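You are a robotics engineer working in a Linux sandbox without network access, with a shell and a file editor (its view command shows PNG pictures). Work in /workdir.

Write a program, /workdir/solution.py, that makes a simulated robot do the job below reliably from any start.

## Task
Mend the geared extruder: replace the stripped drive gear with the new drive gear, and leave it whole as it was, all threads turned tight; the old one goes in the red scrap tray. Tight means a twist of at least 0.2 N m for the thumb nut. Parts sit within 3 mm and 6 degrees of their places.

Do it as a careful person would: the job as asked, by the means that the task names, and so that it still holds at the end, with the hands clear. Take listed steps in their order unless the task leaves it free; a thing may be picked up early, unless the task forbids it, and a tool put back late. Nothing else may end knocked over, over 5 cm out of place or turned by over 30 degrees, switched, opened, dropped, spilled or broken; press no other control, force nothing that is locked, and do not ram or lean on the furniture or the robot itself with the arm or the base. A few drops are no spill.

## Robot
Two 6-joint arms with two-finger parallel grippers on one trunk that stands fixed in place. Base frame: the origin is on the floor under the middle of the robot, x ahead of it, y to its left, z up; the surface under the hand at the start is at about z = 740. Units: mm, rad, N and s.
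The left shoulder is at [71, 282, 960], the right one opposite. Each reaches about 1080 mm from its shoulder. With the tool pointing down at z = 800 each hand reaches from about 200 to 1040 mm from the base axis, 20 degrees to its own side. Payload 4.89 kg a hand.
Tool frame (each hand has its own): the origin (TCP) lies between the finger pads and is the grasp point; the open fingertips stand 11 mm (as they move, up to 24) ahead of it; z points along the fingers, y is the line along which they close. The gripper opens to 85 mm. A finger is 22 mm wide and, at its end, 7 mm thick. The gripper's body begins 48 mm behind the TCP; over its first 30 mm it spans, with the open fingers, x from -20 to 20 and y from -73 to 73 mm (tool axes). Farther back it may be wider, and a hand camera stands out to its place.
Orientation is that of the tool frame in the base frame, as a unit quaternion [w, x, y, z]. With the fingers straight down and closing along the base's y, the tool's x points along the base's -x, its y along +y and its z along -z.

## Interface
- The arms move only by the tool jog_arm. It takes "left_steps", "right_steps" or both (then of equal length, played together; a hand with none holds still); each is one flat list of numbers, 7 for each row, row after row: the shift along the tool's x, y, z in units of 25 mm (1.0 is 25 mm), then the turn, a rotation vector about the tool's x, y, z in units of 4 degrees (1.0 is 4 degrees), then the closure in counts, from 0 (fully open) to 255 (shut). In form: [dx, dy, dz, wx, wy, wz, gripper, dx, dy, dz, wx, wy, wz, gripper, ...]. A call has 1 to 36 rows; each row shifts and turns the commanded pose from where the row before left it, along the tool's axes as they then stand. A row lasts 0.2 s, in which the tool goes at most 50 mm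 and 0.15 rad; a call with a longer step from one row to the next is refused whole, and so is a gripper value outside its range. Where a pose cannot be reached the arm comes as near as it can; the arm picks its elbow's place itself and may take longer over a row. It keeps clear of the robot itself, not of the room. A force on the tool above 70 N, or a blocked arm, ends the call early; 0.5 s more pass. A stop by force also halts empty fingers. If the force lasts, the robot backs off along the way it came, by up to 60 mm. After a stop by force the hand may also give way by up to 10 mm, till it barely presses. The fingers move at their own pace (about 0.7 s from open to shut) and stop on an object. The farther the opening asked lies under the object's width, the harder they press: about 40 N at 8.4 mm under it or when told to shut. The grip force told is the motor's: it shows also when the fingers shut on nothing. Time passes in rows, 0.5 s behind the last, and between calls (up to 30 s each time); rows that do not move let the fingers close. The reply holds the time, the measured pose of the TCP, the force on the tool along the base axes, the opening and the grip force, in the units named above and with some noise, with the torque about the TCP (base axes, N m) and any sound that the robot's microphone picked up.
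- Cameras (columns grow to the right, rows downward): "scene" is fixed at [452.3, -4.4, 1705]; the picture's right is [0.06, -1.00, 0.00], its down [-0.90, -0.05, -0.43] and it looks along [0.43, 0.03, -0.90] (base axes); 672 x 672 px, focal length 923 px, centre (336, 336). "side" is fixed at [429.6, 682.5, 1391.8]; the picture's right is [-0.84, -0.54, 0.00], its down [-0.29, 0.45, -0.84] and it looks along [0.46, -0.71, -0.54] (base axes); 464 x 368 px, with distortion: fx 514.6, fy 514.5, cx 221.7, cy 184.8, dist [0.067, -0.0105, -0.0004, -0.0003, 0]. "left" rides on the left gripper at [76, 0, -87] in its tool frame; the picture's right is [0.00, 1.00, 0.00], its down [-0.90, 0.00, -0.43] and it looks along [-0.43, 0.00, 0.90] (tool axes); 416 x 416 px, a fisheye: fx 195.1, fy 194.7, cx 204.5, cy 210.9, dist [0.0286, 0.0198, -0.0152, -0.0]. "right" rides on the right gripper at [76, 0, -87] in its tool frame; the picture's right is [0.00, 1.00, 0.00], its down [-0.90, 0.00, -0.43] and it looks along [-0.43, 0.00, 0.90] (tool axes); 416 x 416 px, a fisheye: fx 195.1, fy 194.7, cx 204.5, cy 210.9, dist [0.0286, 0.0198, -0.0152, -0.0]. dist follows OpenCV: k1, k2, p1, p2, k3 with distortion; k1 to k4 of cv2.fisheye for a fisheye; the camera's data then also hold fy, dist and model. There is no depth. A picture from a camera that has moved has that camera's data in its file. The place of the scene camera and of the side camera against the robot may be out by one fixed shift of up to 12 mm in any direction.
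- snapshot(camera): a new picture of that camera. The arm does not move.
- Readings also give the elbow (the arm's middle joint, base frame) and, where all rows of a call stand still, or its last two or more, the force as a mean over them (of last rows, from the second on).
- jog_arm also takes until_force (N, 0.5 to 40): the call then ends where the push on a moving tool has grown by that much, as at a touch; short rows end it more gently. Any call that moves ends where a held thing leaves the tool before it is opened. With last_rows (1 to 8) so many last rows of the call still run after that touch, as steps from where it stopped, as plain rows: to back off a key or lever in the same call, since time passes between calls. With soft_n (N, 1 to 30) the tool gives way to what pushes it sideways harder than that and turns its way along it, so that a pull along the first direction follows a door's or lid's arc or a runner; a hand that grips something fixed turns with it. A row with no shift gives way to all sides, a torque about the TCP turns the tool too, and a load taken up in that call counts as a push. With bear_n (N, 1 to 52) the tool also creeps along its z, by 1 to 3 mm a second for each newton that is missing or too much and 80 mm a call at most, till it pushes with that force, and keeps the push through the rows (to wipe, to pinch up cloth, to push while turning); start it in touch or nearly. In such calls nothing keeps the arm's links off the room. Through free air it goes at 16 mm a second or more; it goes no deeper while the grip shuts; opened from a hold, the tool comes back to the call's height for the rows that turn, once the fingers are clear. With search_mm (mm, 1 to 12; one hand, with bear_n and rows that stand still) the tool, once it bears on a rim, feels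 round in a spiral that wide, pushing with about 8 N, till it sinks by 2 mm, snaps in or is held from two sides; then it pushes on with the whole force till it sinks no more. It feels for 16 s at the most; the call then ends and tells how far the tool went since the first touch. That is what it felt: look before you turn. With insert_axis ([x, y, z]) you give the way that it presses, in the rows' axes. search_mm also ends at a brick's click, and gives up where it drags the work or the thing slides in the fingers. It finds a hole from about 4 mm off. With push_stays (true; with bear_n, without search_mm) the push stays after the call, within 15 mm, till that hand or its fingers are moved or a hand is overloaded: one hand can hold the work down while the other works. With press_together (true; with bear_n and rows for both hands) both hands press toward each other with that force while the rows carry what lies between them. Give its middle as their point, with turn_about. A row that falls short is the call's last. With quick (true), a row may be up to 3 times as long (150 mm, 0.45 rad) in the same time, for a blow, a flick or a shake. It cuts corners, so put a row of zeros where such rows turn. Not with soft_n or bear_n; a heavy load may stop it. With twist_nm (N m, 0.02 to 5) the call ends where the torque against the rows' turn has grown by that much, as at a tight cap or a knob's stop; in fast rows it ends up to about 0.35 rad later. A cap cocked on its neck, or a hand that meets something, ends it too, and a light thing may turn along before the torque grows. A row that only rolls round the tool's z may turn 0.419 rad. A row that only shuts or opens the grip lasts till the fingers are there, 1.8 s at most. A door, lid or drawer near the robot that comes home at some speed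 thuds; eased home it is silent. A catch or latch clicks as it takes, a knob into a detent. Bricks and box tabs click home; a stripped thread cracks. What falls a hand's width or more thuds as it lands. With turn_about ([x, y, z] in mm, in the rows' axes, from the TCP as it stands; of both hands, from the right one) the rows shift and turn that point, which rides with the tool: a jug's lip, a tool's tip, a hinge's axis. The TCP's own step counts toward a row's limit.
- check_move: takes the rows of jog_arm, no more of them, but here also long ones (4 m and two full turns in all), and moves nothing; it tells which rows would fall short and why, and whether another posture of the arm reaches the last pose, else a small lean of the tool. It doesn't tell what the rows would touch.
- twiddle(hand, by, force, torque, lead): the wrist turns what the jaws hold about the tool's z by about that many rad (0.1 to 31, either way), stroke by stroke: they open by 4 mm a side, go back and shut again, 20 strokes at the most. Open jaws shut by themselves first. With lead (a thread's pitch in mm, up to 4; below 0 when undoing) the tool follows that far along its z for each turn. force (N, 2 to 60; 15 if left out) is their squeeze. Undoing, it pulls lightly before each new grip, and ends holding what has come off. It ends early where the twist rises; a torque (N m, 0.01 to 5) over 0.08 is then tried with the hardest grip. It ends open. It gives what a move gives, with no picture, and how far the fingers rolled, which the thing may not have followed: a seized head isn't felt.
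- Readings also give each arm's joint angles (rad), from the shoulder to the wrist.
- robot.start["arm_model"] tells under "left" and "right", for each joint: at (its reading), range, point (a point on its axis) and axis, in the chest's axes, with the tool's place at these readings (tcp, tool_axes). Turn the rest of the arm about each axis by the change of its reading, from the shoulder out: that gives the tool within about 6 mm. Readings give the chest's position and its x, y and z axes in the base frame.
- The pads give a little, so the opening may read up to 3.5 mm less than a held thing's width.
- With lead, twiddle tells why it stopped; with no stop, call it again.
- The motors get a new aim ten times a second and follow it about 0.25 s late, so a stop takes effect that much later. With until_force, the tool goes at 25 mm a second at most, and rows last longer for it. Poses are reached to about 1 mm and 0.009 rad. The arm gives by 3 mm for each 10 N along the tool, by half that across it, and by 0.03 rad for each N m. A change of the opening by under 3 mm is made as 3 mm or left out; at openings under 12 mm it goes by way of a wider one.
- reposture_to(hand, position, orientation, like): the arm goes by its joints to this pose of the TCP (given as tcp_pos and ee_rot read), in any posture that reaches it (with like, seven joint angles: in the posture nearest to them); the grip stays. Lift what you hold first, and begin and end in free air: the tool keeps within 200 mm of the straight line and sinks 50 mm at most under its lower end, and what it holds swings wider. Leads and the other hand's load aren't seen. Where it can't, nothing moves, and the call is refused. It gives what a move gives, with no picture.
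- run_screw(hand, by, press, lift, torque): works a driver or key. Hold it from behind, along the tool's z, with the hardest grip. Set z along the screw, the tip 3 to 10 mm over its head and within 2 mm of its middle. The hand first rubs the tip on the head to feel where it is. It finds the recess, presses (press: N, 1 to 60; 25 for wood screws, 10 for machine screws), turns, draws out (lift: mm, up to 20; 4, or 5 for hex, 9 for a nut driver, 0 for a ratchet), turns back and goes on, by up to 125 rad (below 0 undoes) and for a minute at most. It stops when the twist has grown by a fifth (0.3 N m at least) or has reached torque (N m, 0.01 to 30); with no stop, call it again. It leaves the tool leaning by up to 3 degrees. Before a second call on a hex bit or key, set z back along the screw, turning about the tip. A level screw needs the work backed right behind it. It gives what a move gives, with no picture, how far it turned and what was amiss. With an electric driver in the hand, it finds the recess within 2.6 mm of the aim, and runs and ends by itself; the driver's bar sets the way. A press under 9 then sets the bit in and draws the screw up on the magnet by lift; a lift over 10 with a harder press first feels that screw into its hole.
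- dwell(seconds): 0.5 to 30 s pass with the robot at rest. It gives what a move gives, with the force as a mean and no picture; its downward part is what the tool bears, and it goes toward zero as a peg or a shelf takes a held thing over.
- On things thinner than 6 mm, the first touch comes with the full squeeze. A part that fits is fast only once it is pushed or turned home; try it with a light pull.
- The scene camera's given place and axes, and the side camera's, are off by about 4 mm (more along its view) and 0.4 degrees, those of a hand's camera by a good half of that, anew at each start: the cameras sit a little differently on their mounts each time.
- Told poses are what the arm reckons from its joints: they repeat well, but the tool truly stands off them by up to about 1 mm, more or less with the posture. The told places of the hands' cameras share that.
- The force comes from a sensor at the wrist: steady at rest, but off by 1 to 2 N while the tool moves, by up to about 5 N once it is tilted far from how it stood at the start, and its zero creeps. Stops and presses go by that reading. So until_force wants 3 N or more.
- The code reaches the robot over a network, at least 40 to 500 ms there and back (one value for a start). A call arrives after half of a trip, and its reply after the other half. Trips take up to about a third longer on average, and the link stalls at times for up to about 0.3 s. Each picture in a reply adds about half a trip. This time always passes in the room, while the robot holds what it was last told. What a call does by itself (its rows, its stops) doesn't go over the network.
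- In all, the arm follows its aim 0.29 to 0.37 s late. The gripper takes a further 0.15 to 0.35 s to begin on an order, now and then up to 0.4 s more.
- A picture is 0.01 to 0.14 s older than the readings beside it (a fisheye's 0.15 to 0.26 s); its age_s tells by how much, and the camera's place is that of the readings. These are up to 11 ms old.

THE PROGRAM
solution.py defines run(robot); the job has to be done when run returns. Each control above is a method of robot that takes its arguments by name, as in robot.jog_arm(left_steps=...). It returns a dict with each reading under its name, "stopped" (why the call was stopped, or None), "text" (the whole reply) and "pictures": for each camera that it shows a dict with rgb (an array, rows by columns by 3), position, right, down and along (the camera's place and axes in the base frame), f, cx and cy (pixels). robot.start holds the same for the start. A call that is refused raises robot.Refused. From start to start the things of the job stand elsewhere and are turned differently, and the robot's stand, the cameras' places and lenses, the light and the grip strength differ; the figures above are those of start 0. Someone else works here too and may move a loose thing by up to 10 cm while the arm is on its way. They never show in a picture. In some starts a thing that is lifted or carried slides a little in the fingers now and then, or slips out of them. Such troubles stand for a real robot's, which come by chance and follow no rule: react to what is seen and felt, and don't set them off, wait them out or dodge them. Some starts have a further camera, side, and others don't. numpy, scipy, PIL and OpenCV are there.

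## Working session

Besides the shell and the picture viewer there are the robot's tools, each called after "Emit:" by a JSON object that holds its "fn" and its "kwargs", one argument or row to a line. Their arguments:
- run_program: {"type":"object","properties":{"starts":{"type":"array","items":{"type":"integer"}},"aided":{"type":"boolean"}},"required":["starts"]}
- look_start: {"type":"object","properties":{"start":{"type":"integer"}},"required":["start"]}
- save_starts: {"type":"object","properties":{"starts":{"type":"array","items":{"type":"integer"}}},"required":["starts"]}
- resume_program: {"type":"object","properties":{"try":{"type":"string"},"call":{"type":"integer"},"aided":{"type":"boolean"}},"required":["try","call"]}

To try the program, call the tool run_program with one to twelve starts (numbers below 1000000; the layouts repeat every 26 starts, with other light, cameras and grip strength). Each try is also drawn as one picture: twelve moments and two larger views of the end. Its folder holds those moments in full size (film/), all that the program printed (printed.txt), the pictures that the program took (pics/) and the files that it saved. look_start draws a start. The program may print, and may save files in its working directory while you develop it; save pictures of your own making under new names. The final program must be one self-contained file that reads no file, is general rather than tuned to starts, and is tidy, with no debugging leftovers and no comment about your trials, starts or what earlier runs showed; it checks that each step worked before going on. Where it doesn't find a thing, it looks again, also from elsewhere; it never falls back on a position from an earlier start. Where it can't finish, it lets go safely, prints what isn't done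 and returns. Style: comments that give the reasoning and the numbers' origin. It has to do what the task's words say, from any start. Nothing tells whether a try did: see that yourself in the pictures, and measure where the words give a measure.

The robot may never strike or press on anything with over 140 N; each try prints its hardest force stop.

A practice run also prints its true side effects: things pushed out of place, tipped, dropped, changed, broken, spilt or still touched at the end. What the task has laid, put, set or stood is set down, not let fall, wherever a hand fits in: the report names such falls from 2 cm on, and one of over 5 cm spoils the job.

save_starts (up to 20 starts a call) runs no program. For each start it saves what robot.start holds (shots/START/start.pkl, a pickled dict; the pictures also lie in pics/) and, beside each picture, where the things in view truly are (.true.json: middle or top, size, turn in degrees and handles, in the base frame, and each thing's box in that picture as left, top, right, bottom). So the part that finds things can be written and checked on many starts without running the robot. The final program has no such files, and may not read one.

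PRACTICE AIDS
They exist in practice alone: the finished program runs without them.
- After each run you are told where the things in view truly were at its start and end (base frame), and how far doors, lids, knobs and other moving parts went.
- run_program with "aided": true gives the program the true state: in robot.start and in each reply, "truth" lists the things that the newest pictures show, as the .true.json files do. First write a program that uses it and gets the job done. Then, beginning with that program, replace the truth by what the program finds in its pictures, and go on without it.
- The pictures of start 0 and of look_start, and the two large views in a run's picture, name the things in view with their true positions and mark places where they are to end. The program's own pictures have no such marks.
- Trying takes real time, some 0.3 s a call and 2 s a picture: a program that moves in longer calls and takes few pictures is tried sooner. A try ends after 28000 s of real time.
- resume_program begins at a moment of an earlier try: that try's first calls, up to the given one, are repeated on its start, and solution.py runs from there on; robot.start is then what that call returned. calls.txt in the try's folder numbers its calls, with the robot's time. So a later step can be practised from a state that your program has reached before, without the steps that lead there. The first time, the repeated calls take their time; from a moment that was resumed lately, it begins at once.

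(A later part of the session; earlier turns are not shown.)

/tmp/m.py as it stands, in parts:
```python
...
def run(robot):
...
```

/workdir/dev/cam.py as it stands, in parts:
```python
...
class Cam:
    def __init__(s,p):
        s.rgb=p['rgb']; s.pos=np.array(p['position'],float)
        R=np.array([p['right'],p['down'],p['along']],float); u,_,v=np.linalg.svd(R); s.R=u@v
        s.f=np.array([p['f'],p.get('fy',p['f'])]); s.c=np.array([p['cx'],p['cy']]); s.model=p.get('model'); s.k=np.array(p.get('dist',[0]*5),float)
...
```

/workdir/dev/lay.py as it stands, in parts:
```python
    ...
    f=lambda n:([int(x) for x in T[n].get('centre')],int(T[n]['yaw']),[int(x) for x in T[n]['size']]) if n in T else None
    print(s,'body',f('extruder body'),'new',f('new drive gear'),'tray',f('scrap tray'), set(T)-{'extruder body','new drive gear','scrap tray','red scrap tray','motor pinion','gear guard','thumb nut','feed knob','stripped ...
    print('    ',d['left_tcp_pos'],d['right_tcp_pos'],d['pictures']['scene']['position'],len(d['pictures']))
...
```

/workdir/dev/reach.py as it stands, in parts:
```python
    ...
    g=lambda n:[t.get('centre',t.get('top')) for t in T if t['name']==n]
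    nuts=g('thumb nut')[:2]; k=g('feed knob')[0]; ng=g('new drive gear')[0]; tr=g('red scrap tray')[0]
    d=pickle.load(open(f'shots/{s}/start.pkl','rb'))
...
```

View /tmp/m.png

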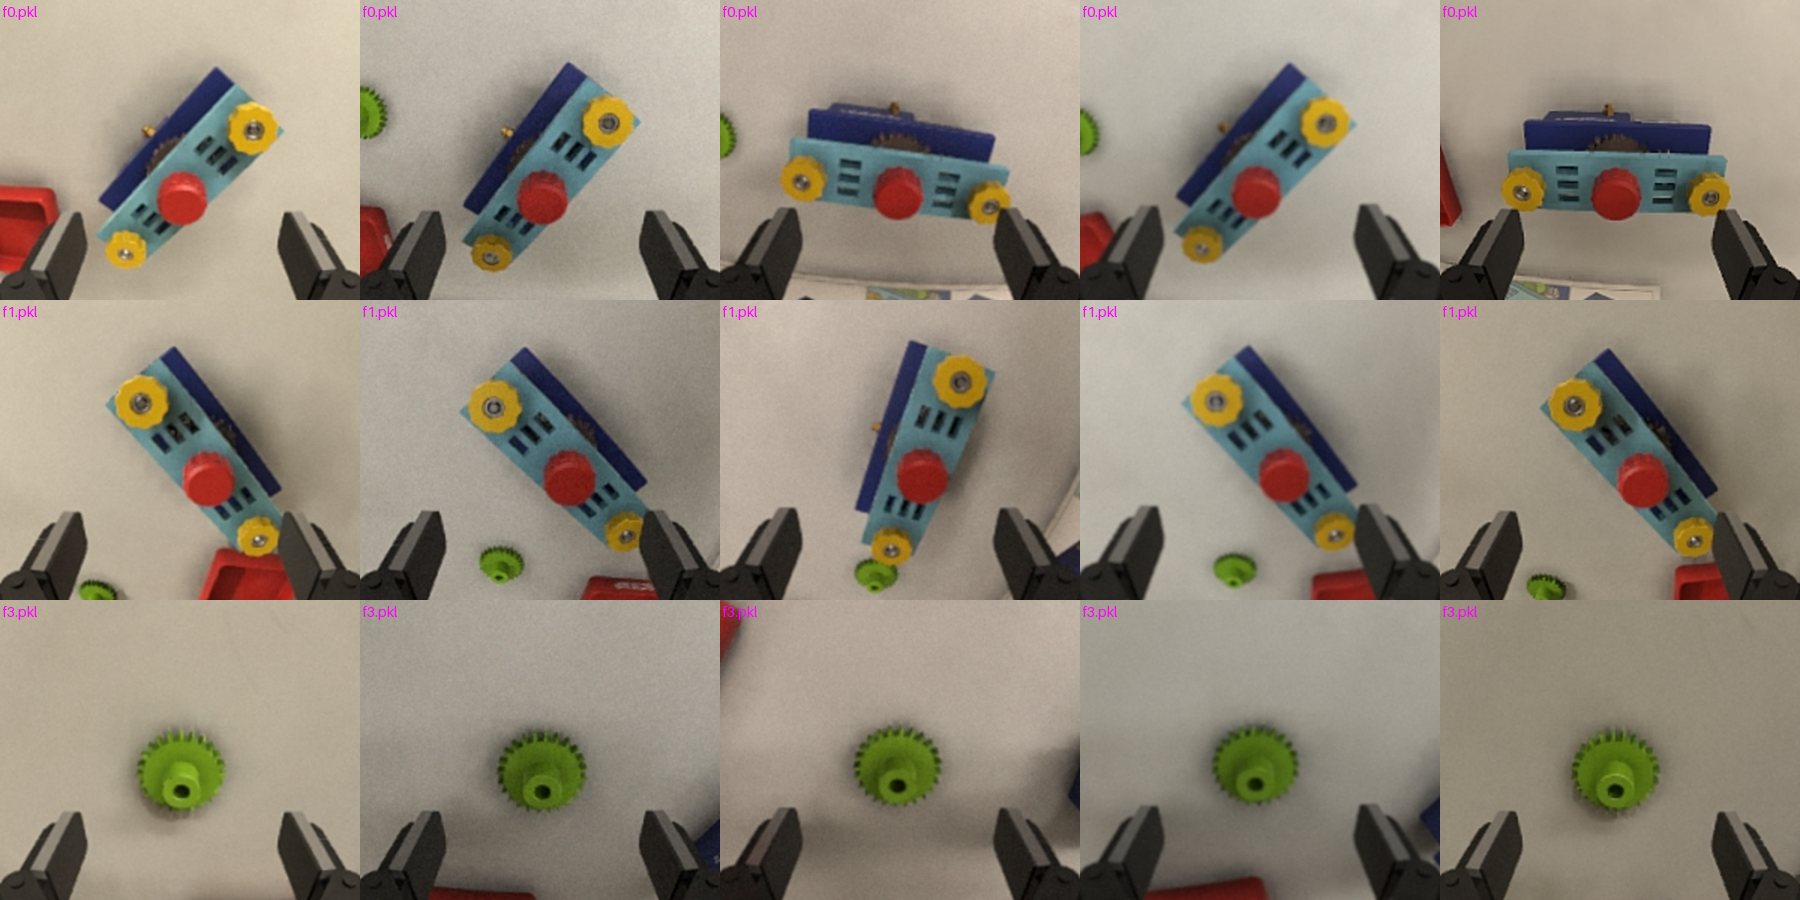

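```bash
cd /workdir; cat > dev/p1.py <<'E'
"""Replace the stripped drive gear of a geared extruder.

The extruder stands loose (7 N), so one hand has to steady it while the other
works.  It is brought to a clear patch of bench that both hands reach, taken
apart in the reverse order of its assembly sheet (knob, thumb nuts, guard,
gear), built up again round the new gear, and put back where it stood.

Units are mm, N, N m and rad.  The parts' sizes were measured in hand-camera
pictures and with the jaws; where things lie is found anew in every run.
"""
import math
from dataclasses import dataclass

import cv2
import numpy as np
from scipy.ndimage import gaussian_filter1d, map_coordinates
from scipy.optimize import least_squares
from scipy.spatial.transform import Rotation

BENCH = 740.0                    # height of the bench top, from the robot's data
UP = np.array([0.0, 0.0, 1.0])

# Heights on the extruder, above the bench.
DECK_TOP = 50.0                  # the gears lie on the deck
PINION_TOP = 62.0                # top of the pinion's teeth
POST_TOP = 79.0                  # the guard lies on two posts
GUARD_TOP = 87.0
THREAD_TOP = 93.0                # above this a stud is a plain guide pin
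KNOB_SEAT = 90.0
STUD_TOP = 101.0
SHAFT_TOP = 103.0
STUD_SPAN = 58.0                 # from the shaft to either stud
PITCH = 1.0                      # the studs are M6


def wrap(angle, period=2 * math.pi):
    return (angle + period / 2) % period - period / 2


def yawed(yaw):
    return Rotation.from_euler("z", yaw).as_matrix()


def heading(yaw):
    return np.array([math.cos(yaw), math.sin(yaw), 0.0])


def gap(a, b):
    """Distance between two points as seen from above."""
    return math.hypot(a[0] - b[0], a[1] - b[1])


@dataclass
class Pose:
    """A part's frame: origin in the middle of its underside, x along its length."""
    p: np.ndarray
    R: np.ndarray

    @classmethod
    def flat(cls, x, y, z, yaw=0.0):
        return cls(np.array([x, y, z], float), yawed(yaw))

    @property
    def yaw(self):
        return math.atan2(self.R[1, 0], self.R[0, 0])

    def __matmul__(self, other):
        return Pose(self.p + self.R @ other.p, self.R @ other.R)

    def inverse(self):
        return Pose(-self.R.T @ self.p, self.R.T)

    def nudged(self, d):
        """Shifted by d[:3] and turned by d[3:], both in its own axes."""
        return self @ Pose(np.asarray(d[:3], float), Rotation.from_rotvec(d[3:]).as_matrix())


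# ------------------------------------------------------------------ the parts

# An outline is a table with one row for each point on it: the point, the
# normal that leads out of the coloured material, and the depth of the wall
# below the point (whose foot is the visible outline where it faces the camera).

def circle(radius, z, wall=0.0, hole=False, x=0.0, count=40):
    a = np.linspace(0, 2 * math.pi, count, endpoint=False)
    n = np.c_[np.cos(a), np.sin(a), 0 * a]
    return np.c_[radius * n + [x, 0, z], -n if hole else n, np.full(count, wall)]


def rectangle(half_x, half_y, z, wall=0.0, hole=False, x=0.0, y=0.0, corner=2.0, spacing=3.0):
    rows = []
    for axis, reach, span in ((0, half_x, half_y), (1, half_y, half_x)):
        span -= corner
        for side in (-1, 1):
            n = side * np.eye(3)[axis]
            for t in np.linspace(-span, span, max(2, round(2 * span / spacing))):
                point = reach * n + t * np.eye(3)[1 - axis] + [x, y, z]
                rows.append([*point, *(-n if hole else n), wall])
    return np.array(rows)


@dataclass(frozen=True, eq=False)
class Kind:
    name: str
    colour: str
    half: tuple              # half length and half width; equal for round things
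    height: float
    outline: np.ndarray
    grip_width: float = 0.0
    grip_height: float = 0.0  # of the fingertips above the underside
    is_round: bool = True


SLOTS = np.vstack([rectangle(6.7, 2.5, 8, hole=True, x=x, y=y, corner=1.7)
                   for x in (-31, 31) for y in (-10, 0, 10)])
GUARD_EDGES = np.vstack([rectangle(70, 20, 8, wall=8), SLOTS])
GUARD_HOLES = np.vstack([circle(r, 8, hole=True, x=x, count=12)
                         for r, x in ((3.4, -STUD_SPAN), (4.4, 0), (3.4, STUD_SPAN))])
# The teeth blur a gear's rim, so its bore carries most of the fit.
GEAR_EDGES = np.vstack([circle(4.4, 27, hole=True), circle(24.0, 12, wall=12, count=24)])

KNOB = Kind("feed knob", "red", (15, 15), 18, circle(14.6, 17.5, wall=17.5), 30, 3)
NUT = Kind("thumb nut", "yellow", (13.5, 13.5), 14,
           np.vstack([circle(13.1, 14, wall=14), circle(5.6, 14, hole=True)]), 27, 3)
GUARD = Kind("gear guard", "teal", (70, 20), 8, np.vstack([GUARD_EDGES, GUARD_HOLES]), 40, 2, False)
# A gear is taken by its hub, with the fingertips just over its 12 mm plate.
NEW_GEAR = Kind("new drive gear", "green", (25.5, 25.5), 27, GEAR_EDGES, 20, 14.5)
OLD_GEAR = Kind("stripped drive gear", "brown", (25.5, 25.5), 27, GEAR_EDGES, 20, 14.5)
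TRAY = Kind("scrap tray", "red", (55, 55), 28, rectangle(55, 55, 28, wall=26, corner=12, spacing=6),
            is_round=False)
# The extruder is seen, and carried, by its guard; without that, by its deck.
EXTRUDER = Kind("extruder", "teal", (72, 35), 108, GUARD_EDGES + [0, 0, POST_TOP, 0, 0, 0, 0],
                40, POST_TOP - 6, False)
DECK = Kind("extruder deck", "navy", (72, 35), SHAFT_TOP, rectangle(70, 30, DECK_TOP, wall=8),
            is_round=False)

# Hue from and to (degrees) and least saturation, once the bench is made grey.
COLOURS = {"red": (-18, 14, 0.5), "yellow": (32, 62, 0.55), "green": (66, 135, 0.42),
           "teal": (160, 205, 0.2), "navy": (212, 262, 0.25), "brown": (-5, 34, 0.14)}
# For edges: a mix of R, G and B that is zero on anything grey, so blind to shadows.
TINTS = {"red": (1, -0.5, -0.5), "yellow": (0.5, 0.5, -1), "green": (0, 1, -1),
         "teal": (-1, 1, 0), "navy": (0, -1, 1), "brown": (1, 0, -1)}


# --------------------------------------------------------------------- vision

class View:
    """One picture with its camera; `mount` corrects the camera's told place."""

    def __init__(self, picture, mount=np.zeros(6)):
        axes = np.array([picture["right"], picture["down"], picture["along"]], float).T
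        self.told = Pose(np.array(picture["position"], float), Rotation.from_matrix(axes).as_matrix())
        self.camera = self.told.nudged(mount)
        self.focal = np.array([picture["f"], picture.get("fy", picture["f"])])
        self.centre = np.array([picture["cx"], picture["cy"]]) - 0.5
        self.fisheye = picture.get("model") == "fisheye"
        self.k = np.array(picture.get("dist", [0] * 5), float)
        self.rgb = self._balanced(np.asarray(picture["rgb"], np.float32))
        self.hsv = cv2.cvtColor(cv2.GaussianBlur(self.rgb, (0, 0), 0.7), cv2.COLOR_RGB2HSV)

    def _balanced(self, rgb):
        """Scale the channels so that the bench, the commonest bright thing, reads 1."""
        x, y = np.meshgrid(np.arange(500, 950, 8.0), np.arange(-450, 450, 8.0))
        uv = self.project(np.c_[x.ravel(), y.ravel(), np.full(x.size, BENCH)])
        uv = uv[self.shows(uv)].astype(int)
        samples = rgb[uv[:, 1], uv[:, 0]] if len(uv) > 50 else rgb.reshape(-1, 3)
        low = samples.min(axis=1)
        return rgb / np.maximum(np.median(samples[low >= np.percentile(low, 60)], axis=0), 1)

    def _bend(self, angle):
        """Distance from the picture's centre, in focal lengths, of a ray at this angle."""
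        k = self.k
        if self.fisheye:
            return angle * np.polyval([k[3], k[2], k[1], k[0], 1], angle ** 2)
        t = np.tan(angle)
        return t * np.polyval([k[4], k[1], k[0], 1], t ** 2)

    @property
    def _widest(self):
        """Half angle of view, within which the lens formulas hold."""
        return 1.15 if self.fisheye else 0.75

    def project(self, points, camera=None):
        camera = camera or self.camera
        q = (np.asarray(points, float) - camera.p) @ camera.R
        side = np.hypot(q[..., 0], q[..., 1]) + 1e-9
        angle = np.arctan2(side, q[..., 2])
        radius = np.where(angle < self._widest, self._bend(np.minimum(angle, self._widest)), 10)
        return q[..., :2] * (radius / side)[..., None] * self.focal + self.centre

    def shows(self, uv):
        h, w = self.rgb.shape[:2] if hasattr(self, "rgb") else 2 * self.centre[::-1] - 16
        return (uv[..., 0] > 1) & (uv[..., 0] < w - 2) & (uv[..., 1] > 1) & (uv[..., 1] < h - 2)

    def on_plane(self, uv, z):
        """Where these pixels' rays meet the level z."""
        m = (np.asarray(uv, float) - self.centre) / self.focal
        radius = np.hypot(m[..., 0], m[..., 1]) + 1e-9
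        angles = np.linspace(0, self._widest, 600)
        angle = np.interp(radius, self._bend(angles), angles)
        ray = np.concatenate([m * (np.sin(angle) / radius)[..., None], np.cos(angle)[..., None]], -1)
        ray = ray @ self.camera.R.T
        return self.camera.p + ray * ((z - self.camera.p[2]) / np.minimum(ray[..., 2:], -1e-3))

    def mask(self, colour):
        start, end, saturation = COLOURS[colour]
        hue, sat, value = np.moveaxis(self.hsv, -1, 0)
        return ((hue - start) % 360 < end - start) & (sat > saturation) & (value > 0.13)

    def share(self, colour, points):
        """How many of these points show this colour, as a fraction."""
        uv = self.project(points)
        inside = self.shows(uv)
        u, v = np.rint(uv[inside]).astype(int).T
        return self.mask(colour)[v, u].sum() / len(uv)

    def patches(self, colour, join=3):
        """The convex outlines, in pixels, of the patches of one colour."""
        mask = cv2.morphologyEx(self.mask(colour).astype(np.uint8), cv2.MORPH_CLOSE,
                                np.ones((join, join), np.uint8))
        contours = cv2.findContours(mask, cv2.RETR_EXTERNAL, cv2.CHAIN_APPROX_NONE)[0]
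        return [cv2.convexHull(c)[:, 0].astype(np.float32) for c in contours if cv2.contourArea(c) > 12]

    def silhouette(self, kind, pose):
        """The convex outline, in pixels, that a part would have there."""
        top = kind.outline[:, :3]
        points = np.vstack([top, top - np.outer(kind.outline[:, 6], UP)])
        return cv2.convexHull(self.project(points @ pose.R.T + pose.p).astype(np.float32))[:, 0]


def centroid(polygon):
    m = cv2.moments(polygon)
    return np.array([m["m10"], m["m01"]]) / m["m00"] if m["m00"] > 0 else polygon.mean(axis=0)


def on_bench(p):
    """Within the stretch of bench that the hands can work on."""
    return 400 < p[0] < 1060 and abs(p[1]) < 520


def sightings(view, kind, base=BENCH):
    """Rough poses of all that has the part's colour and size, each with a score up to 1."""
    if kind is EXTRUDER:
        return extruder_sightings(view)
    found = []
    for patch in view.patches(kind.colour):
        if kind.is_round:
            pose = Pose.flat(*view.on_plane(centroid(patch), base + kind.height / 2)[:2], base)
        else:
            corners = view.on_plane(patch, base + kind.height)[:, :2].astype(np.float32)
            middle, (a, b), degrees = cv2.minAreaRect(corners)
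            pose = Pose.flat(*middle, base, math.radians(degrees + (0 if a > b else 90)))
        if not on_bench(pose.p):
            continue
        # Slide the model's silhouette onto the patch, then compare the two.
        level = base + kind.height / 2
        pose.p += view.on_plane(centroid(patch), level) - view.on_plane(
            centroid(view.silhouette(kind, pose)), level)
        model = view.silhouette(kind, pose)
        common = cv2.intersectConvexConvex(patch, model)[0]
        score = common / (cv2.contourArea(patch) + cv2.contourArea(model) - common)
        if score > 0.3:
            found.append((score, pose))
    return found


def extruder_sightings(view):
    """The whole extruder shows as two nuts at the right distance with the knob midway."""
    nuts = [pose.p for _, pose in sightings(view, NUT, BENCH + GUARD_TOP)]
    knobs = [pose.p for _, pose in sightings(view, KNOB, BENCH + KNOB_SEAT)]
    found = []
    for i, a in enumerate(nuts):
        for b in nuts[:i]:
            middle = (a + b) / 2
            misfit = abs(gap(a, b) - 2 * STUD_SPAN) + min((gap(middle, k) for k in knobs), default=99)
            if misfit < 16:
                found.append((1 - misfit / 40, Pose.flat(*middle[:2], BENCH, math.atan2(*(a - b)[1::-1]))))
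    return found


def visible_outline(view, kind, pose):
    """The outline's points as the camera sees them, and their normals (part's frame)."""
    points, normals, wall = kind.outline[:, :3], kind.outline[:, 3:6], kind.outline[:, 6]
    eye = pose.R.T @ (view.camera.p - pose.p)
    facing = ((eye - points) * normals).sum(axis=1) > 0
    return points - np.outer(wall * facing, UP), normals


def find_edges(view, kind, pose, reach):
    """Look across the outline, up to `reach` pixels, for where the part's colour ends.

    Returns the model's points, the pixels found for them and the directions searched.
    """
    points, normals = visible_outline(view, kind, pose)
    world = points @ pose.R.T + pose.p
    uv = view.project(world)
    along = view.project(world + 0.3 * np.cross(UP, normals) @ pose.R.T) - uv
    out = view.project(world + 0.3 * normals @ pose.R.T) - uv
    across = along[:, ::-1] * [1, -1] / (np.linalg.norm(along, axis=1, keepdims=True) + 1e-9)
    across *= np.sign((across * out).sum(axis=1, keepdims=True))

    steps = np.arange(-reach - 2, reach + 2.01, 0.25)
    line = uv[:, None] + steps[:, None] * across[:, None]
    tint = view.rgb @ np.array(TINTS[kind.colour], np.float32)
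    # Other colours can read below zero, which would pull the edge toward them.
    profile = map_coordinates(np.maximum(tint, 0), [line[..., 1], line[..., 0]], order=1)
    fall = -gaussian_filter1d(profile, 3, axis=1, order=1)
    best = 8 + np.argmax(fall[:, 8:-8], axis=1)
    rows = np.arange(len(uv))
    before, peak, after = (fall[rows, best + i] for i in (-1, 0, 1))
    offset = steps[best] + 0.25 * (after - before) / np.maximum(2 * (2 * peak - before - after), 1e-9)
    inner, outer = profile[rows, best - 8], profile[rows, best + 8]
    inside = np.rint(line[rows, best - 8]).astype(int).clip(0, np.array(tint.shape[::-1]) - 1)
    good = (view.shows(uv) & (peak >= before) & (peak >= after) & (inner - outer > 0.04)
            & (outer < 0.6 * inner) & view.mask(kind.colour)[inside[:, 1], inside[:, 0]])
    return points[good], (uv + offset[:, None] * across)[good], across[good]


def fit(views, kind, pose, free, mount=None):
    """Lay a part's outline on the pictures' edges.

    `free` gives the expected error of each of the pose's six numbers (0 holds it).
    With `mount`, the camera's mounting is fitted too, starting from that value.
    Returns the pose, the fraction of the outline that lies on an edge, and the mounting.
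    """
    # The hand cameras sit within some 2 mm and 0.25 degrees of their told places.
    spread = np.r_[free, np.zeros(6) if mount is None else [2.5] * 3 + [0.005] * 3]
    active = spread > 0
    state = np.r_[np.zeros(6), np.zeros(6) if mount is None else mount]

    def unpack(x):
        full = state.copy()
        full[active] = x * spread[active]
        return full

    def misses(x):
        full = unpack(x)
        at = pose.nudged(full[:6])
        out = []
        for view, (points, pixels, across) in zip(views, edges):
            camera = None if mount is None else view.told.nudged(full[6:])
            out.append(((view.project(points @ at.R.T + at.p, camera) - pixels) * across).sum(axis=1))
        return np.concatenate(out)

    x = state[active] / spread[active]
    for reach, tolerance in ((6, 2.0), (4, 1.0), (2.5, 0.5), (2, 0.4)):
        edges = [find_edges(view, kind, pose.nudged(unpack(x)[:6]), reach) for view in views]
        x = least_squares(lambda x: np.r_[misses(x), 0.3 * x], x, loss="cauchy", f_scale=tolerance).x
        if mount is not None:
            for view in views:
                view.camera = view.told.nudged(unpack(x)[6:])
    quality = (np.abs(misses(x)) < 1.2).sum() / (len(kind.outline) * len(views))
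    return pose.nudged(unpack(x)[:6]), quality, unpack(x)[6:]


def slide_freedom(kind):
    """A thing that lies flat can only shift and, unless it is round, turn."""
    return [5, 5, 0, 0, 0, 0 if kind.is_round else 0.1]

E
cat > dev/tv.py <<'E'
import sys; sys.path.insert(0,'dev')
from p1 import *; import pickle, json
np.set_printoptions(precision=1,suppress=True)
names={EXTRUDER:'gear guard',NEW_GEAR:'new drive gear',TRAY:'red scrap tray'}
for s in range(26):
    d=pickle.load(open(f'shots/{s}/start.pkl','rb')); T=[]
    for c in d['pictures']: T+=json.load(open(f'shots/{s}/pics/000_{c}.true.json'))['things']
    V={c:View(p) for c,p in d['pictures'].items()}
    out=[]
    for k,n in names.items():
        t=[x.get('centre',x.get('top')) for x in T if x['name']==n][0]; o=k.name[:3]+':'
        for c,v in V.items():
            for sc,p in sightings(v,k):
                e=gap(p.p,t); o+=(' %s%.0f/%.0f'%(c[:2],sc*10,e) if e<40 else ' !%s%.0f(%.0f,%.0f)'%(c[:2],sc*10,*p.p[:2]))
        out.append(o)
    print(s,' | '.join(out))
E
python3 dev/tv.py
```

```text
0 ext: sc9/7 le8/16 si9/15 | new: sc9/8 ri5/5 si9/13 | scr: sc8/5 ri9/1 le9/10
1 ext: sc9/15 si9/7 | new: sc9/11 ri7/3 le7/2 si8/6 | scr: sc10/11 ri9/2 le8/3 si9/7
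2 ext: sc9/6 | new: sc9/4 ri6/3 si6/7 | scr: sc10/4 ri8/1 le9/4 si9/8
3 ext: sc10/7 ri9/3 si10/8 | new: sc9/5 ri7/3 si8/7 | scr: sc9/4 ri9/3 le9/5 si9/7
4 ext: sc9/8 si8/21 | new: sc9/6 ri7/1 le6/4 si9/20 | scr: sc10/7 ri9/1 le8/2 si9/18
5 ext: sc10/8 si9/2 | new: sc9/9 ri8/3 le7/5 si9/1 | scr: sc10/9 ri9/5 le7/5 si9/1
6 ext: sc10/8 si9/9 | new: sc9/10 le7/11 si9/9 | scr: sc10/11 ri9/6 le8/17 si9/10
7 ext: sc10/10 ri9/3 le9/2 si9/6 | new: sc9/10 le7/1 si5/2 | scr: sc10/9 ri9/1 le8/1 si6/22
8 ext: sc10/14 si8/25 | new: sc9/15 le7/10 si5/25 | scr: sc10/16 ri9/1 le9/5 si9/19
9 ext: sc10/6 ri9/3 le9/1 si10/5 | new: sc8/6 ri4/15 le7/3 si8/2 | scr: sc9/4 ri9/4 le8/1 si9/5
10 ext: sc9/14 | new: ri7/1 le7/2 si7/5 | scr: sc10/13 ri9/3 le9/2 si10/6
11 ext: sc10/19 ri8/15 le9/5 si9/8 | new: sc9/18 ri8/4 le8/2 si9/7 | scr: sc10/18 ri5/27 le9/3 si10/8
12 ext: sc9/8 | new: sc9/6 ri8/2 si8/3 | scr: sc10/6 ri8/7 le9/3 si9/2
13 ext: sc9/5 si9/8 | new: sc9/3 ri7/4 le8/1 si8/8 | scr: sc10/5 ri9/6 le9/1 si9/9
14 ext: sc9/7 | new: sc9/5 ri6/5 le7/0 si7/4 | scr: sc10/4 ri9/4 le9/0 si10/5
15 ext: sc10/5 ri9/2 le9/3 si9/16 | new: sc9/2 le7/3 si8/14 | scr: sc9/4 ri9/4 le6/18 si9/17
16 ext: sc10/5 ri9/2 si8/14 | new: sc9/6 ri7/3 le7/3 si8/10 | scr: sc10/7 ri8/4 si9/10
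17 ext: sc9/14 si9/7 | new: sc9/14 le5/5 si8/4 | scr: sc10/15 ri9/5 si9/7
18 ext: sc10/16 ri10/4 si9/8 | new: sc8/16 ri7/4 le7/3 si8/13 | scr: sc9/17 ri9/4 le9/3 si9/9
19 ext: sc9/12 si9/9 | new: sc9/10 ri5/8 le8/3 si9/6 | scr: sc10/10 ri9/3 le9/5 si9/8
20 ext: sc10/8 ri9/2 le9/6 si9/10 | new: sc9/8 ri7/3 le7/7 si8/11 | scr: sc10/9 si9/9
21 ext: sc9/4 ri10/1 le9/2 | new: sc9/5 ri6/6 si6/6 | scr: sc9/6 ri9/3 le9/5 si9/5
22 ext: sc9/10 si9/15 | new: sc9/7 ri8/2 le7/2 si8/15 | scr: sc10/9 ri9/3 le8/8 si9/13
23 ext: sc9/6 si9/3 | new: sc9/7 ri7/4 le7/4 si8/2 | scr: sc10/6 ri9/3 le9/4 si9/1
24 ext: sc10/1 le8/9 si9/4 | new: sc9/3 ri6/2 le8/3 si8/7 | scr: sc10/2 ri9/2 le9/6 si9/7
25 ext: sc10/15 si9/6 | new: sc9/14 ri7/3 si8/5 | scr: sc10/13 ri9/1 le7/12 si9/6
```

```bash
cd /workdir; ls; ls dev runs; cat dev/p1.py
```

```text
dev
pics
runs
shots
solution.py
start0
dev:
cam.py
lay.py
mont.py
p1.py
reach.py
tv.py
xlib.py

runs:
003_start2
004_start2
005_start2
006_start2
007_start2
008_start11
008_start14
008_start16
008_start18
008_start22
008_start5
009_start2
010_start2
"""Replace the stripped drive gear of a geared extruder.

The extruder stands loose (7 N), so one hand has to steady it while the other
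works.  It is brought to a clear patch of bench that both hands reach, taken
apart in the reverse order of its assembly sheet (knob, thumb nuts, guard,
gear), built up again round the new gear, and put back where it stood.

Units are mm, N, N m and rad.  The parts' sizes were measured in hand-camera
pictures and with the jaws; where things lie is found anew in every run.
"""
import math
from dataclasses import dataclass

import cv2
import numpy as np
from scipy.ndimage import gaussian_filter1d, map_coordinates
from scipy.optimize import least_squares
from scipy.spatial.transform import Rotation

BENCH = 740.0                    # height of the bench top, from the robot's data
UP = np.array([0.0, 0.0, 1.0])

# Heights on the extruder, above the bench.
DECK_TOP = 50.0                  # the gears lie on the deck
PINION_TOP = 62.0                # top of the pinion's teeth
POST_TOP = 79.0                  # the guard lies on two posts
GUARD_TOP = 87.0
THREAD_TOP = 93.0                # above this a stud is a plain guide pin
KNOB_SEAT = 90.0
STUD_TOP = 101.0
SHAFT_TOP = 103.0
STUD_SPAN = 58.0                 # from the shaft to either stud
PITCH = 1.0                      # the studs are M6


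def wrap(angle, period=2 * math.pi):
    return (angle + period / 2) % period - period / 2


def yawed(yaw):
    return Rotation.from_euler("z", yaw).as_matrix()


def heading(yaw):
    return np.array([math.cos(yaw), math.sin(yaw), 0.0])


def gap(a, b):
    """Distance between two points as seen from above."""
    return math.hypot(a[0] - b[0], a[1] - b[1])


@dataclass
class Pose:
    """A part's frame: origin in the middle of its underside, x along its length."""
    p: np.ndarray
    R: np.ndarray

    @classmethod
    def flat(cls, x, y, z, yaw=0.0):
        return cls(np.array([x, y, z], float), yawed(yaw))

    @property
    def yaw(self):
        return math.atan2(self.R[1, 0], self.R[0, 0])

    def __matmul__(self, other):
        return Pose(self.p + self.R @ other.p, self.R @ other.R)

    def inverse(self):
        return Pose(-self.R.T @ self.p, self.R.T)

    def nudged(self, d):
        """Shifted by d[:3] and turned by d[3:], both in its own axes."""
        return self @ Pose(np.asarray(d[:3], float), Rotation.from_rotvec(d[3:]).as_matrix())


# ------------------------------------------------------------------ the parts

# An outline is a table with one row for each point on it: the point, the
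# normal that leads out of the coloured material, and the depth of the wall
# below the point (whose foot is the visible outline where it faces the camera).

def circle(radius, z, wall=0.0, hole=False, x=0.0, count=40):
    a = np.linspace(0, 2 * math.pi, count, endpoint=False)
    n = np.c_[np.cos(a), np.sin(a), 0 * a]
    return np.c_[radius * n + [x, 0, z], -n if hole else n, np.full(count, wall)]


def rectangle(half_x, half_y, z, wall=0.0, hole=False, x=0.0, y=0.0, corner=2.0, spacing=3.0):
    rows = []
    for axis, reach, span in ((0, half_x, half_y), (1, half_y, half_x)):
        span -= corner
        for side in (-1, 1):
            n = side * np.eye(3)[axis]
            for t in np.linspace(-span, span, max(2, round(2 * span / spacing))):
                point = reach * n + t * np.eye(3)[1 - axis] + [x, y, z]
                rows.append([*point, *(-n if hole else n), wall])
    return np.array(rows)


@dataclass(frozen=True, eq=False)
class Kind:
    name: str
    colour: str
    half: tuple              # half length and half width; equal for round things
    height: float
    outline: np.ndarray
    grip_width: float = 0.0
    grip_height: float = 0.0  # of the fingertips above the underside
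    is_round: bool = True


SLOTS = np.vstack([rectangle(6.7, 2.5, 8, hole=True, x=x, y=y, corner=1.7)
                   for x in (-31, 31) for y in (-10, 0, 10)])
GUARD_EDGES = np.vstack([rectangle(70, 20, 8, wall=8), SLOTS])
GUARD_HOLES = np.vstack([circle(r, 8, hole=True, x=x, count=12)
                         for r, x in ((3.4, -STUD_SPAN), (4.4, 0), (3.4, STUD_SPAN))])
# The teeth blur a gear's rim, so its bore carries most of the fit.
GEAR_EDGES = np.vstack([circle(4.4, 27, hole=True), circle(24.0, 12, wall=12, count=24)])

KNOB = Kind("feed knob", "red", (15, 15), 18, circle(14.6, 17.5, wall=17.5), 30, 3)
NUT = Kind("thumb nut", "yellow", (13.5, 13.5), 14,
           np.vstack([circle(13.1, 14, wall=14), circle(5.6, 14, hole=True)]), 27, 3)
GUARD = Kind("gear guard", "teal", (70, 20), 8, np.vstack([GUARD_EDGES, GUARD_HOLES]), 40, 2, False)
# A gear is taken by its hub, with the fingertips just over its 12 mm plate.
NEW_GEAR = Kind("new drive gear", "green", (25.5, 25.5), 27, GEAR_EDGES, 20, 14.5)
OLD_GEAR = Kind("stripped drive gear", "brown", (25.5, 25.5), 27, GEAR_EDGES, 20, 14.5)
TRAY = Kind("scrap tray", "red", (55, 55), 28, rectangle(55, 55, 28, wall=26, corner=12, spacing=6),
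            is_round=False)
# The extruder is seen, and carried, by its guard; without that, by its deck.
EXTRUDER = Kind("extruder", "teal", (72, 35), 108, GUARD_EDGES + [0, 0, POST_TOP, 0, 0, 0, 0],
                40, POST_TOP - 6, False)
DECK = Kind("extruder deck", "navy", (72, 35), SHAFT_TOP, rectangle(70, 30, DECK_TOP, wall=8),
            is_round=False)

# Hue from and to (degrees) and least saturation, once the bench is made grey.
COLOURS = {"red": (-18, 14, 0.5), "yellow": (32, 62, 0.55), "green": (66, 135, 0.42),
           "teal": (160, 205, 0.2), "navy": (212, 262, 0.25), "brown": (-5, 34, 0.14)}
# For edges: a mix of R, G and B that is zero on anything grey, so blind to shadows.
TINTS = {"red": (1, -0.5, -0.5), "yellow": (0.5, 0.5, -1), "green": (0, 1, -1),
         "teal": (-1, 1, 0), "navy": (0, -1, 1), "brown": (1, 0, -1)}


# --------------------------------------------------------------------- vision

class View:
    """One picture with its camera; `mount` corrects the camera's told place."""

    def __init__(self, picture, mount=np.zeros(6)):
        axes = np.array([picture["right"], picture["down"], picture["along"]], float).T
        self.told = Pose(np.array(picture["position"], float), Rotation.from_matrix(axes).as_matrix())
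        self.camera = self.told.nudged(mount)
        self.focal = np.array([picture["f"], picture.get("fy", picture["f"])])
        self.centre = np.array([picture["cx"], picture["cy"]]) - 0.5
        self.fisheye = picture.get("model") == "fisheye"
        self.k = np.array(picture.get("dist", [0] * 5), float)
        self.rgb = self._balanced(np.asarray(picture["rgb"], np.float32))
        self.hsv = cv2.cvtColor(cv2.GaussianBlur(self.rgb, (0, 0), 0.7), cv2.COLOR_RGB2HSV)

    def _balanced(self, rgb):
        """Scale the channels so that the bench, the commonest bright thing, reads 1."""
        x, y = np.meshgrid(np.arange(500, 950, 8.0), np.arange(-450, 450, 8.0))
        uv = self.project(np.c_[x.ravel(), y.ravel(), np.full(x.size, BENCH)])
        uv = uv[self.shows(uv)].astype(int)
        samples = rgb[uv[:, 1], uv[:, 0]] if len(uv) > 50 else rgb.reshape(-1, 3)
        low = samples.min(axis=1)
        return rgb / np.maximum(np.median(samples[low >= np.percentile(low, 60)], axis=0), 1)

    def _bend(self, angle):
        """Distance from the picture's centre, in focal lengths, of a ray at this angle."""
        k = self.k
        if self.fisheye:
            return angle * np.polyval([k[3], k[2], k[1], k[0], 1], angle ** 2)
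        t = np.tan(angle)
        return t * np.polyval([k[4], k[1], k[0], 1], t ** 2)

    @property
    def _widest(self):
        """Half angle of view, within which the lens formulas hold."""
        return 1.15 if self.fisheye else 0.75

    def project(self, points, camera=None):
        camera = camera or self.camera
        q = (np.asarray(points, float) - camera.p) @ camera.R
        side = np.hypot(q[..., 0], q[..., 1]) + 1e-9
        angle = np.arctan2(side, q[..., 2])
        radius = np.where(angle < self._widest, self._bend(np.minimum(angle, self._widest)), 10)
        return q[..., :2] * (radius / side)[..., None] * self.focal + self.centre

    def shows(self, uv):
        h, w = self.rgb.shape[:2] if hasattr(self, "rgb") else 2 * self.centre[::-1] - 16
        return (uv[..., 0] > 1) & (uv[..., 0] < w - 2) & (uv[..., 1] > 1) & (uv[..., 1] < h - 2)

    def on_plane(self, uv, z):
        """Where these pixels' rays meet the level z."""
        m = (np.asarray(uv, float) - self.centre) / self.focal
        radius = np.hypot(m[..., 0], m[..., 1]) + 1e-9
        angles = np.linspace(0, self._widest, 600)
        angle = np.interp(radius, self._bend(angles), angles)
        ray = np.concatenate([m * (np.sin(angle) / radius)[..., None], np.cos(angle)[..., None]], -1)
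        ray = ray @ self.camera.R.T
        return self.camera.p + ray * ((z - self.camera.p[2]) / np.minimum(ray[..., 2:], -1e-3))

    def mask(self, colour):
        start, end, saturation = COLOURS[colour]
        hue, sat, value = np.moveaxis(self.hsv, -1, 0)
        return ((hue - start) % 360 < end - start) & (sat > saturation) & (value > 0.13)

    def share(self, colour, points):
        """How many of these points show this colour, as a fraction."""
        uv = self.project(points)
        inside = self.shows(uv)
        u, v = np.rint(uv[inside]).astype(int).T
        return self.mask(colour)[v, u].sum() / len(uv)

    def patches(self, colour, join=3):
        """The convex outlines, in pixels, of the patches of one colour."""
        mask = cv2.morphologyEx(self.mask(colour).astype(np.uint8), cv2.MORPH_CLOSE,
                                np.ones((join, join), np.uint8))
        contours = cv2.findContours(mask, cv2.RETR_EXTERNAL, cv2.CHAIN_APPROX_NONE)[0]
        return [cv2.convexHull(c)[:, 0].astype(np.float32) for c in contours if cv2.contourArea(c) > 12]

    def silhouette(self, kind, pose):
        """The convex outline, in pixels, that a part would have there."""
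        top = kind.outline[:, :3]
        points = np.vstack([top, top - np.outer(kind.outline[:, 6], UP)])
        return cv2.convexHull(self.project(points @ pose.R.T + pose.p).astype(np.float32))[:, 0]


def centroid(polygon):
    m = cv2.moments(polygon)
    return np.array([m["m10"], m["m01"]]) / m["m00"] if m["m00"] > 0 else polygon.mean(axis=0)


def on_bench(p):
    """Within the stretch of bench that the hands can work on."""
    return 400 < p[0] < 1060 and abs(p[1]) < 520


def sightings(view, kind, base=BENCH):
    """Rough poses of all that has the part's colour and size, each with a score up to 1."""
    if kind is EXTRUDER:
        return extruder_sightings(view)
    found = []
    for patch in view.patches(kind.colour):
        if kind.is_round:
            pose = Pose.flat(*view.on_plane(centroid(patch), base + kind.height / 2)[:2], base)
        else:
            corners = view.on_plane(patch, base + kind.height)[:, :2].astype(np.float32)
            middle, (a, b), degrees = cv2.minAreaRect(corners)
            pose = Pose.flat(*middle, base, math.radians(degrees + (0 if a > b else 90)))
        if not on_bench(pose.p):
            continue
        # Slide the model's silhouette onto the patch, then compare the two.
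        level = base + kind.height / 2
        pose.p += view.on_plane(centroid(patch), level) - view.on_plane(
            centroid(view.silhouette(kind, pose)), level)
        model = view.silhouette(kind, pose)
        common = cv2.intersectConvexConvex(patch, model)[0]
        score = common / (cv2.contourArea(patch) + cv2.contourArea(model) - common)
        if score > 0.3:
            found.append((score, pose))
    return found


def extruder_sightings(view):
    """The whole extruder shows as two nuts at the right distance with the knob midway."""
    nuts = [pose.p for _, pose in sightings(view, NUT, BENCH + GUARD_TOP)]
    knobs = [pose.p for _, pose in sightings(view, KNOB, BENCH + KNOB_SEAT)]
    found = []
    for i, a in enumerate(nuts):
        for b in nuts[:i]:
            middle = (a + b) / 2
            misfit = abs(gap(a, b) - 2 * STUD_SPAN) + min((gap(middle, k) for k in knobs), default=99)
            if misfit < 16:
                found.append((1 - misfit / 40, Pose.flat(*middle[:2], BENCH, math.atan2(*(a - b)[1::-1]))))
    return found


def visible_outline(view, kind, pose):
    """The outline's points as the camera sees them, and their normals (part's frame)."""
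    points, normals, wall = kind.outline[:, :3], kind.outline[:, 3:6], kind.outline[:, 6]
    eye = pose.R.T @ (view.camera.p - pose.p)
    facing = ((eye - points) * normals).sum(axis=1) > 0
    return points - np.outer(wall * facing, UP), normals


def find_edges(view, kind, pose, reach):
    """Look across the outline, up to `reach` pixels, for where the part's colour ends.

    Returns the model's points, the pixels found for them and the directions searched.
    """
    points, normals = visible_outline(view, kind, pose)
    world = points @ pose.R.T + pose.p
    uv = view.project(world)
    along = view.project(world + 0.3 * np.cross(UP, normals) @ pose.R.T) - uv
    out = view.project(world + 0.3 * normals @ pose.R.T) - uv
    across = along[:, ::-1] * [1, -1] / (np.linalg.norm(along, axis=1, keepdims=True) + 1e-9)
    across *= np.sign((across * out).sum(axis=1, keepdims=True))

    steps = np.arange(-reach - 2, reach + 2.01, 0.25)
    line = uv[:, None] + steps[:, None] * across[:, None]
    tint = view.rgb @ np.array(TINTS[kind.colour], np.float32)
    # Other colours can read below zero, which would pull the edge toward them.
    profile = map_coordinates(np.maximum(tint, 0), [line[..., 1], line[..., 0]], order=1)
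    fall = -gaussian_filter1d(profile, 3, axis=1, order=1)
    best = 8 + np.argmax(fall[:, 8:-8], axis=1)
    rows = np.arange(len(uv))
    before, peak, after = (fall[rows, best + i] for i in (-1, 0, 1))
    offset = steps[best] + 0.25 * (after - before) / np.maximum(2 * (2 * peak - before - after), 1e-9)
    inner, outer = profile[rows, best - 8], profile[rows, best + 8]
    inside = np.rint(line[rows, best - 8]).astype(int).clip(0, np.array(tint.shape[::-1]) - 1)
    good = (view.shows(uv) & (peak >= before) & (peak >= after) & (inner - outer > 0.04)
            & (outer < 0.6 * inner) & view.mask(kind.colour)[inside[:, 1], inside[:, 0]])
    return points[good], (uv + offset[:, None] * across)[good], across[good]


def fit(views, kind, pose, free, mount=None):
    """Lay a part's outline on the pictures' edges.

    `free` gives the expected error of each of the pose's six numbers (0 holds it).
    With `mount`, the camera's mounting is fitted too, starting from that value.
    Returns the pose, the fraction of the outline that lies on an edge, and the mounting.
    """
    # The hand cameras sit within some 2 mm and 0.25 degrees of their told places.
    spread = np.r_[free, np.zeros(6) if mount is None else [2.5] * 3 + [0.005] * 3]
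    active = spread > 0
    state = np.r_[np.zeros(6), np.zeros(6) if mount is None else mount]

    def unpack(x):
        full = state.copy()
        full[active] = x * spread[active]
        return full

    def misses(x):
        full = unpack(x)
        at = pose.nudged(full[:6])
        out = []
        for view, (points, pixels, across) in zip(views, edges):
            camera = None if mount is None else view.told.nudged(full[6:])
            out.append(((view.project(points @ at.R.T + at.p, camera) - pixels) * across).sum(axis=1))
        return np.concatenate(out)

    x = state[active] / spread[active]
    for reach, tolerance in ((6, 2.0), (4, 1.0), (2.5, 0.5), (2, 0.4)):
        edges = [find_edges(view, kind, pose.nudged(unpack(x)[:6]), reach) for view in views]
        x = least_squares(lambda x: np.r_[misses(x), 0.3 * x], x, loss="cauchy", f_scale=tolerance).x
        if mount is not None:
            for view in views:
                view.camera = view.told.nudged(unpack(x)[6:])
    quality = (np.abs(misses(x)) < 1.2).sum() / (len(kind.outline) * len(views))
    return pose.nudged(unpack(x)[:6]), quality, unpack(x)[6:]


def slide_freedom(kind):
    """A thing that lies flat can only shift and, unless it is round, turn."""
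    return [5, 5, 0, 0, 0, 0 if kind.is_round else 0.1]
```

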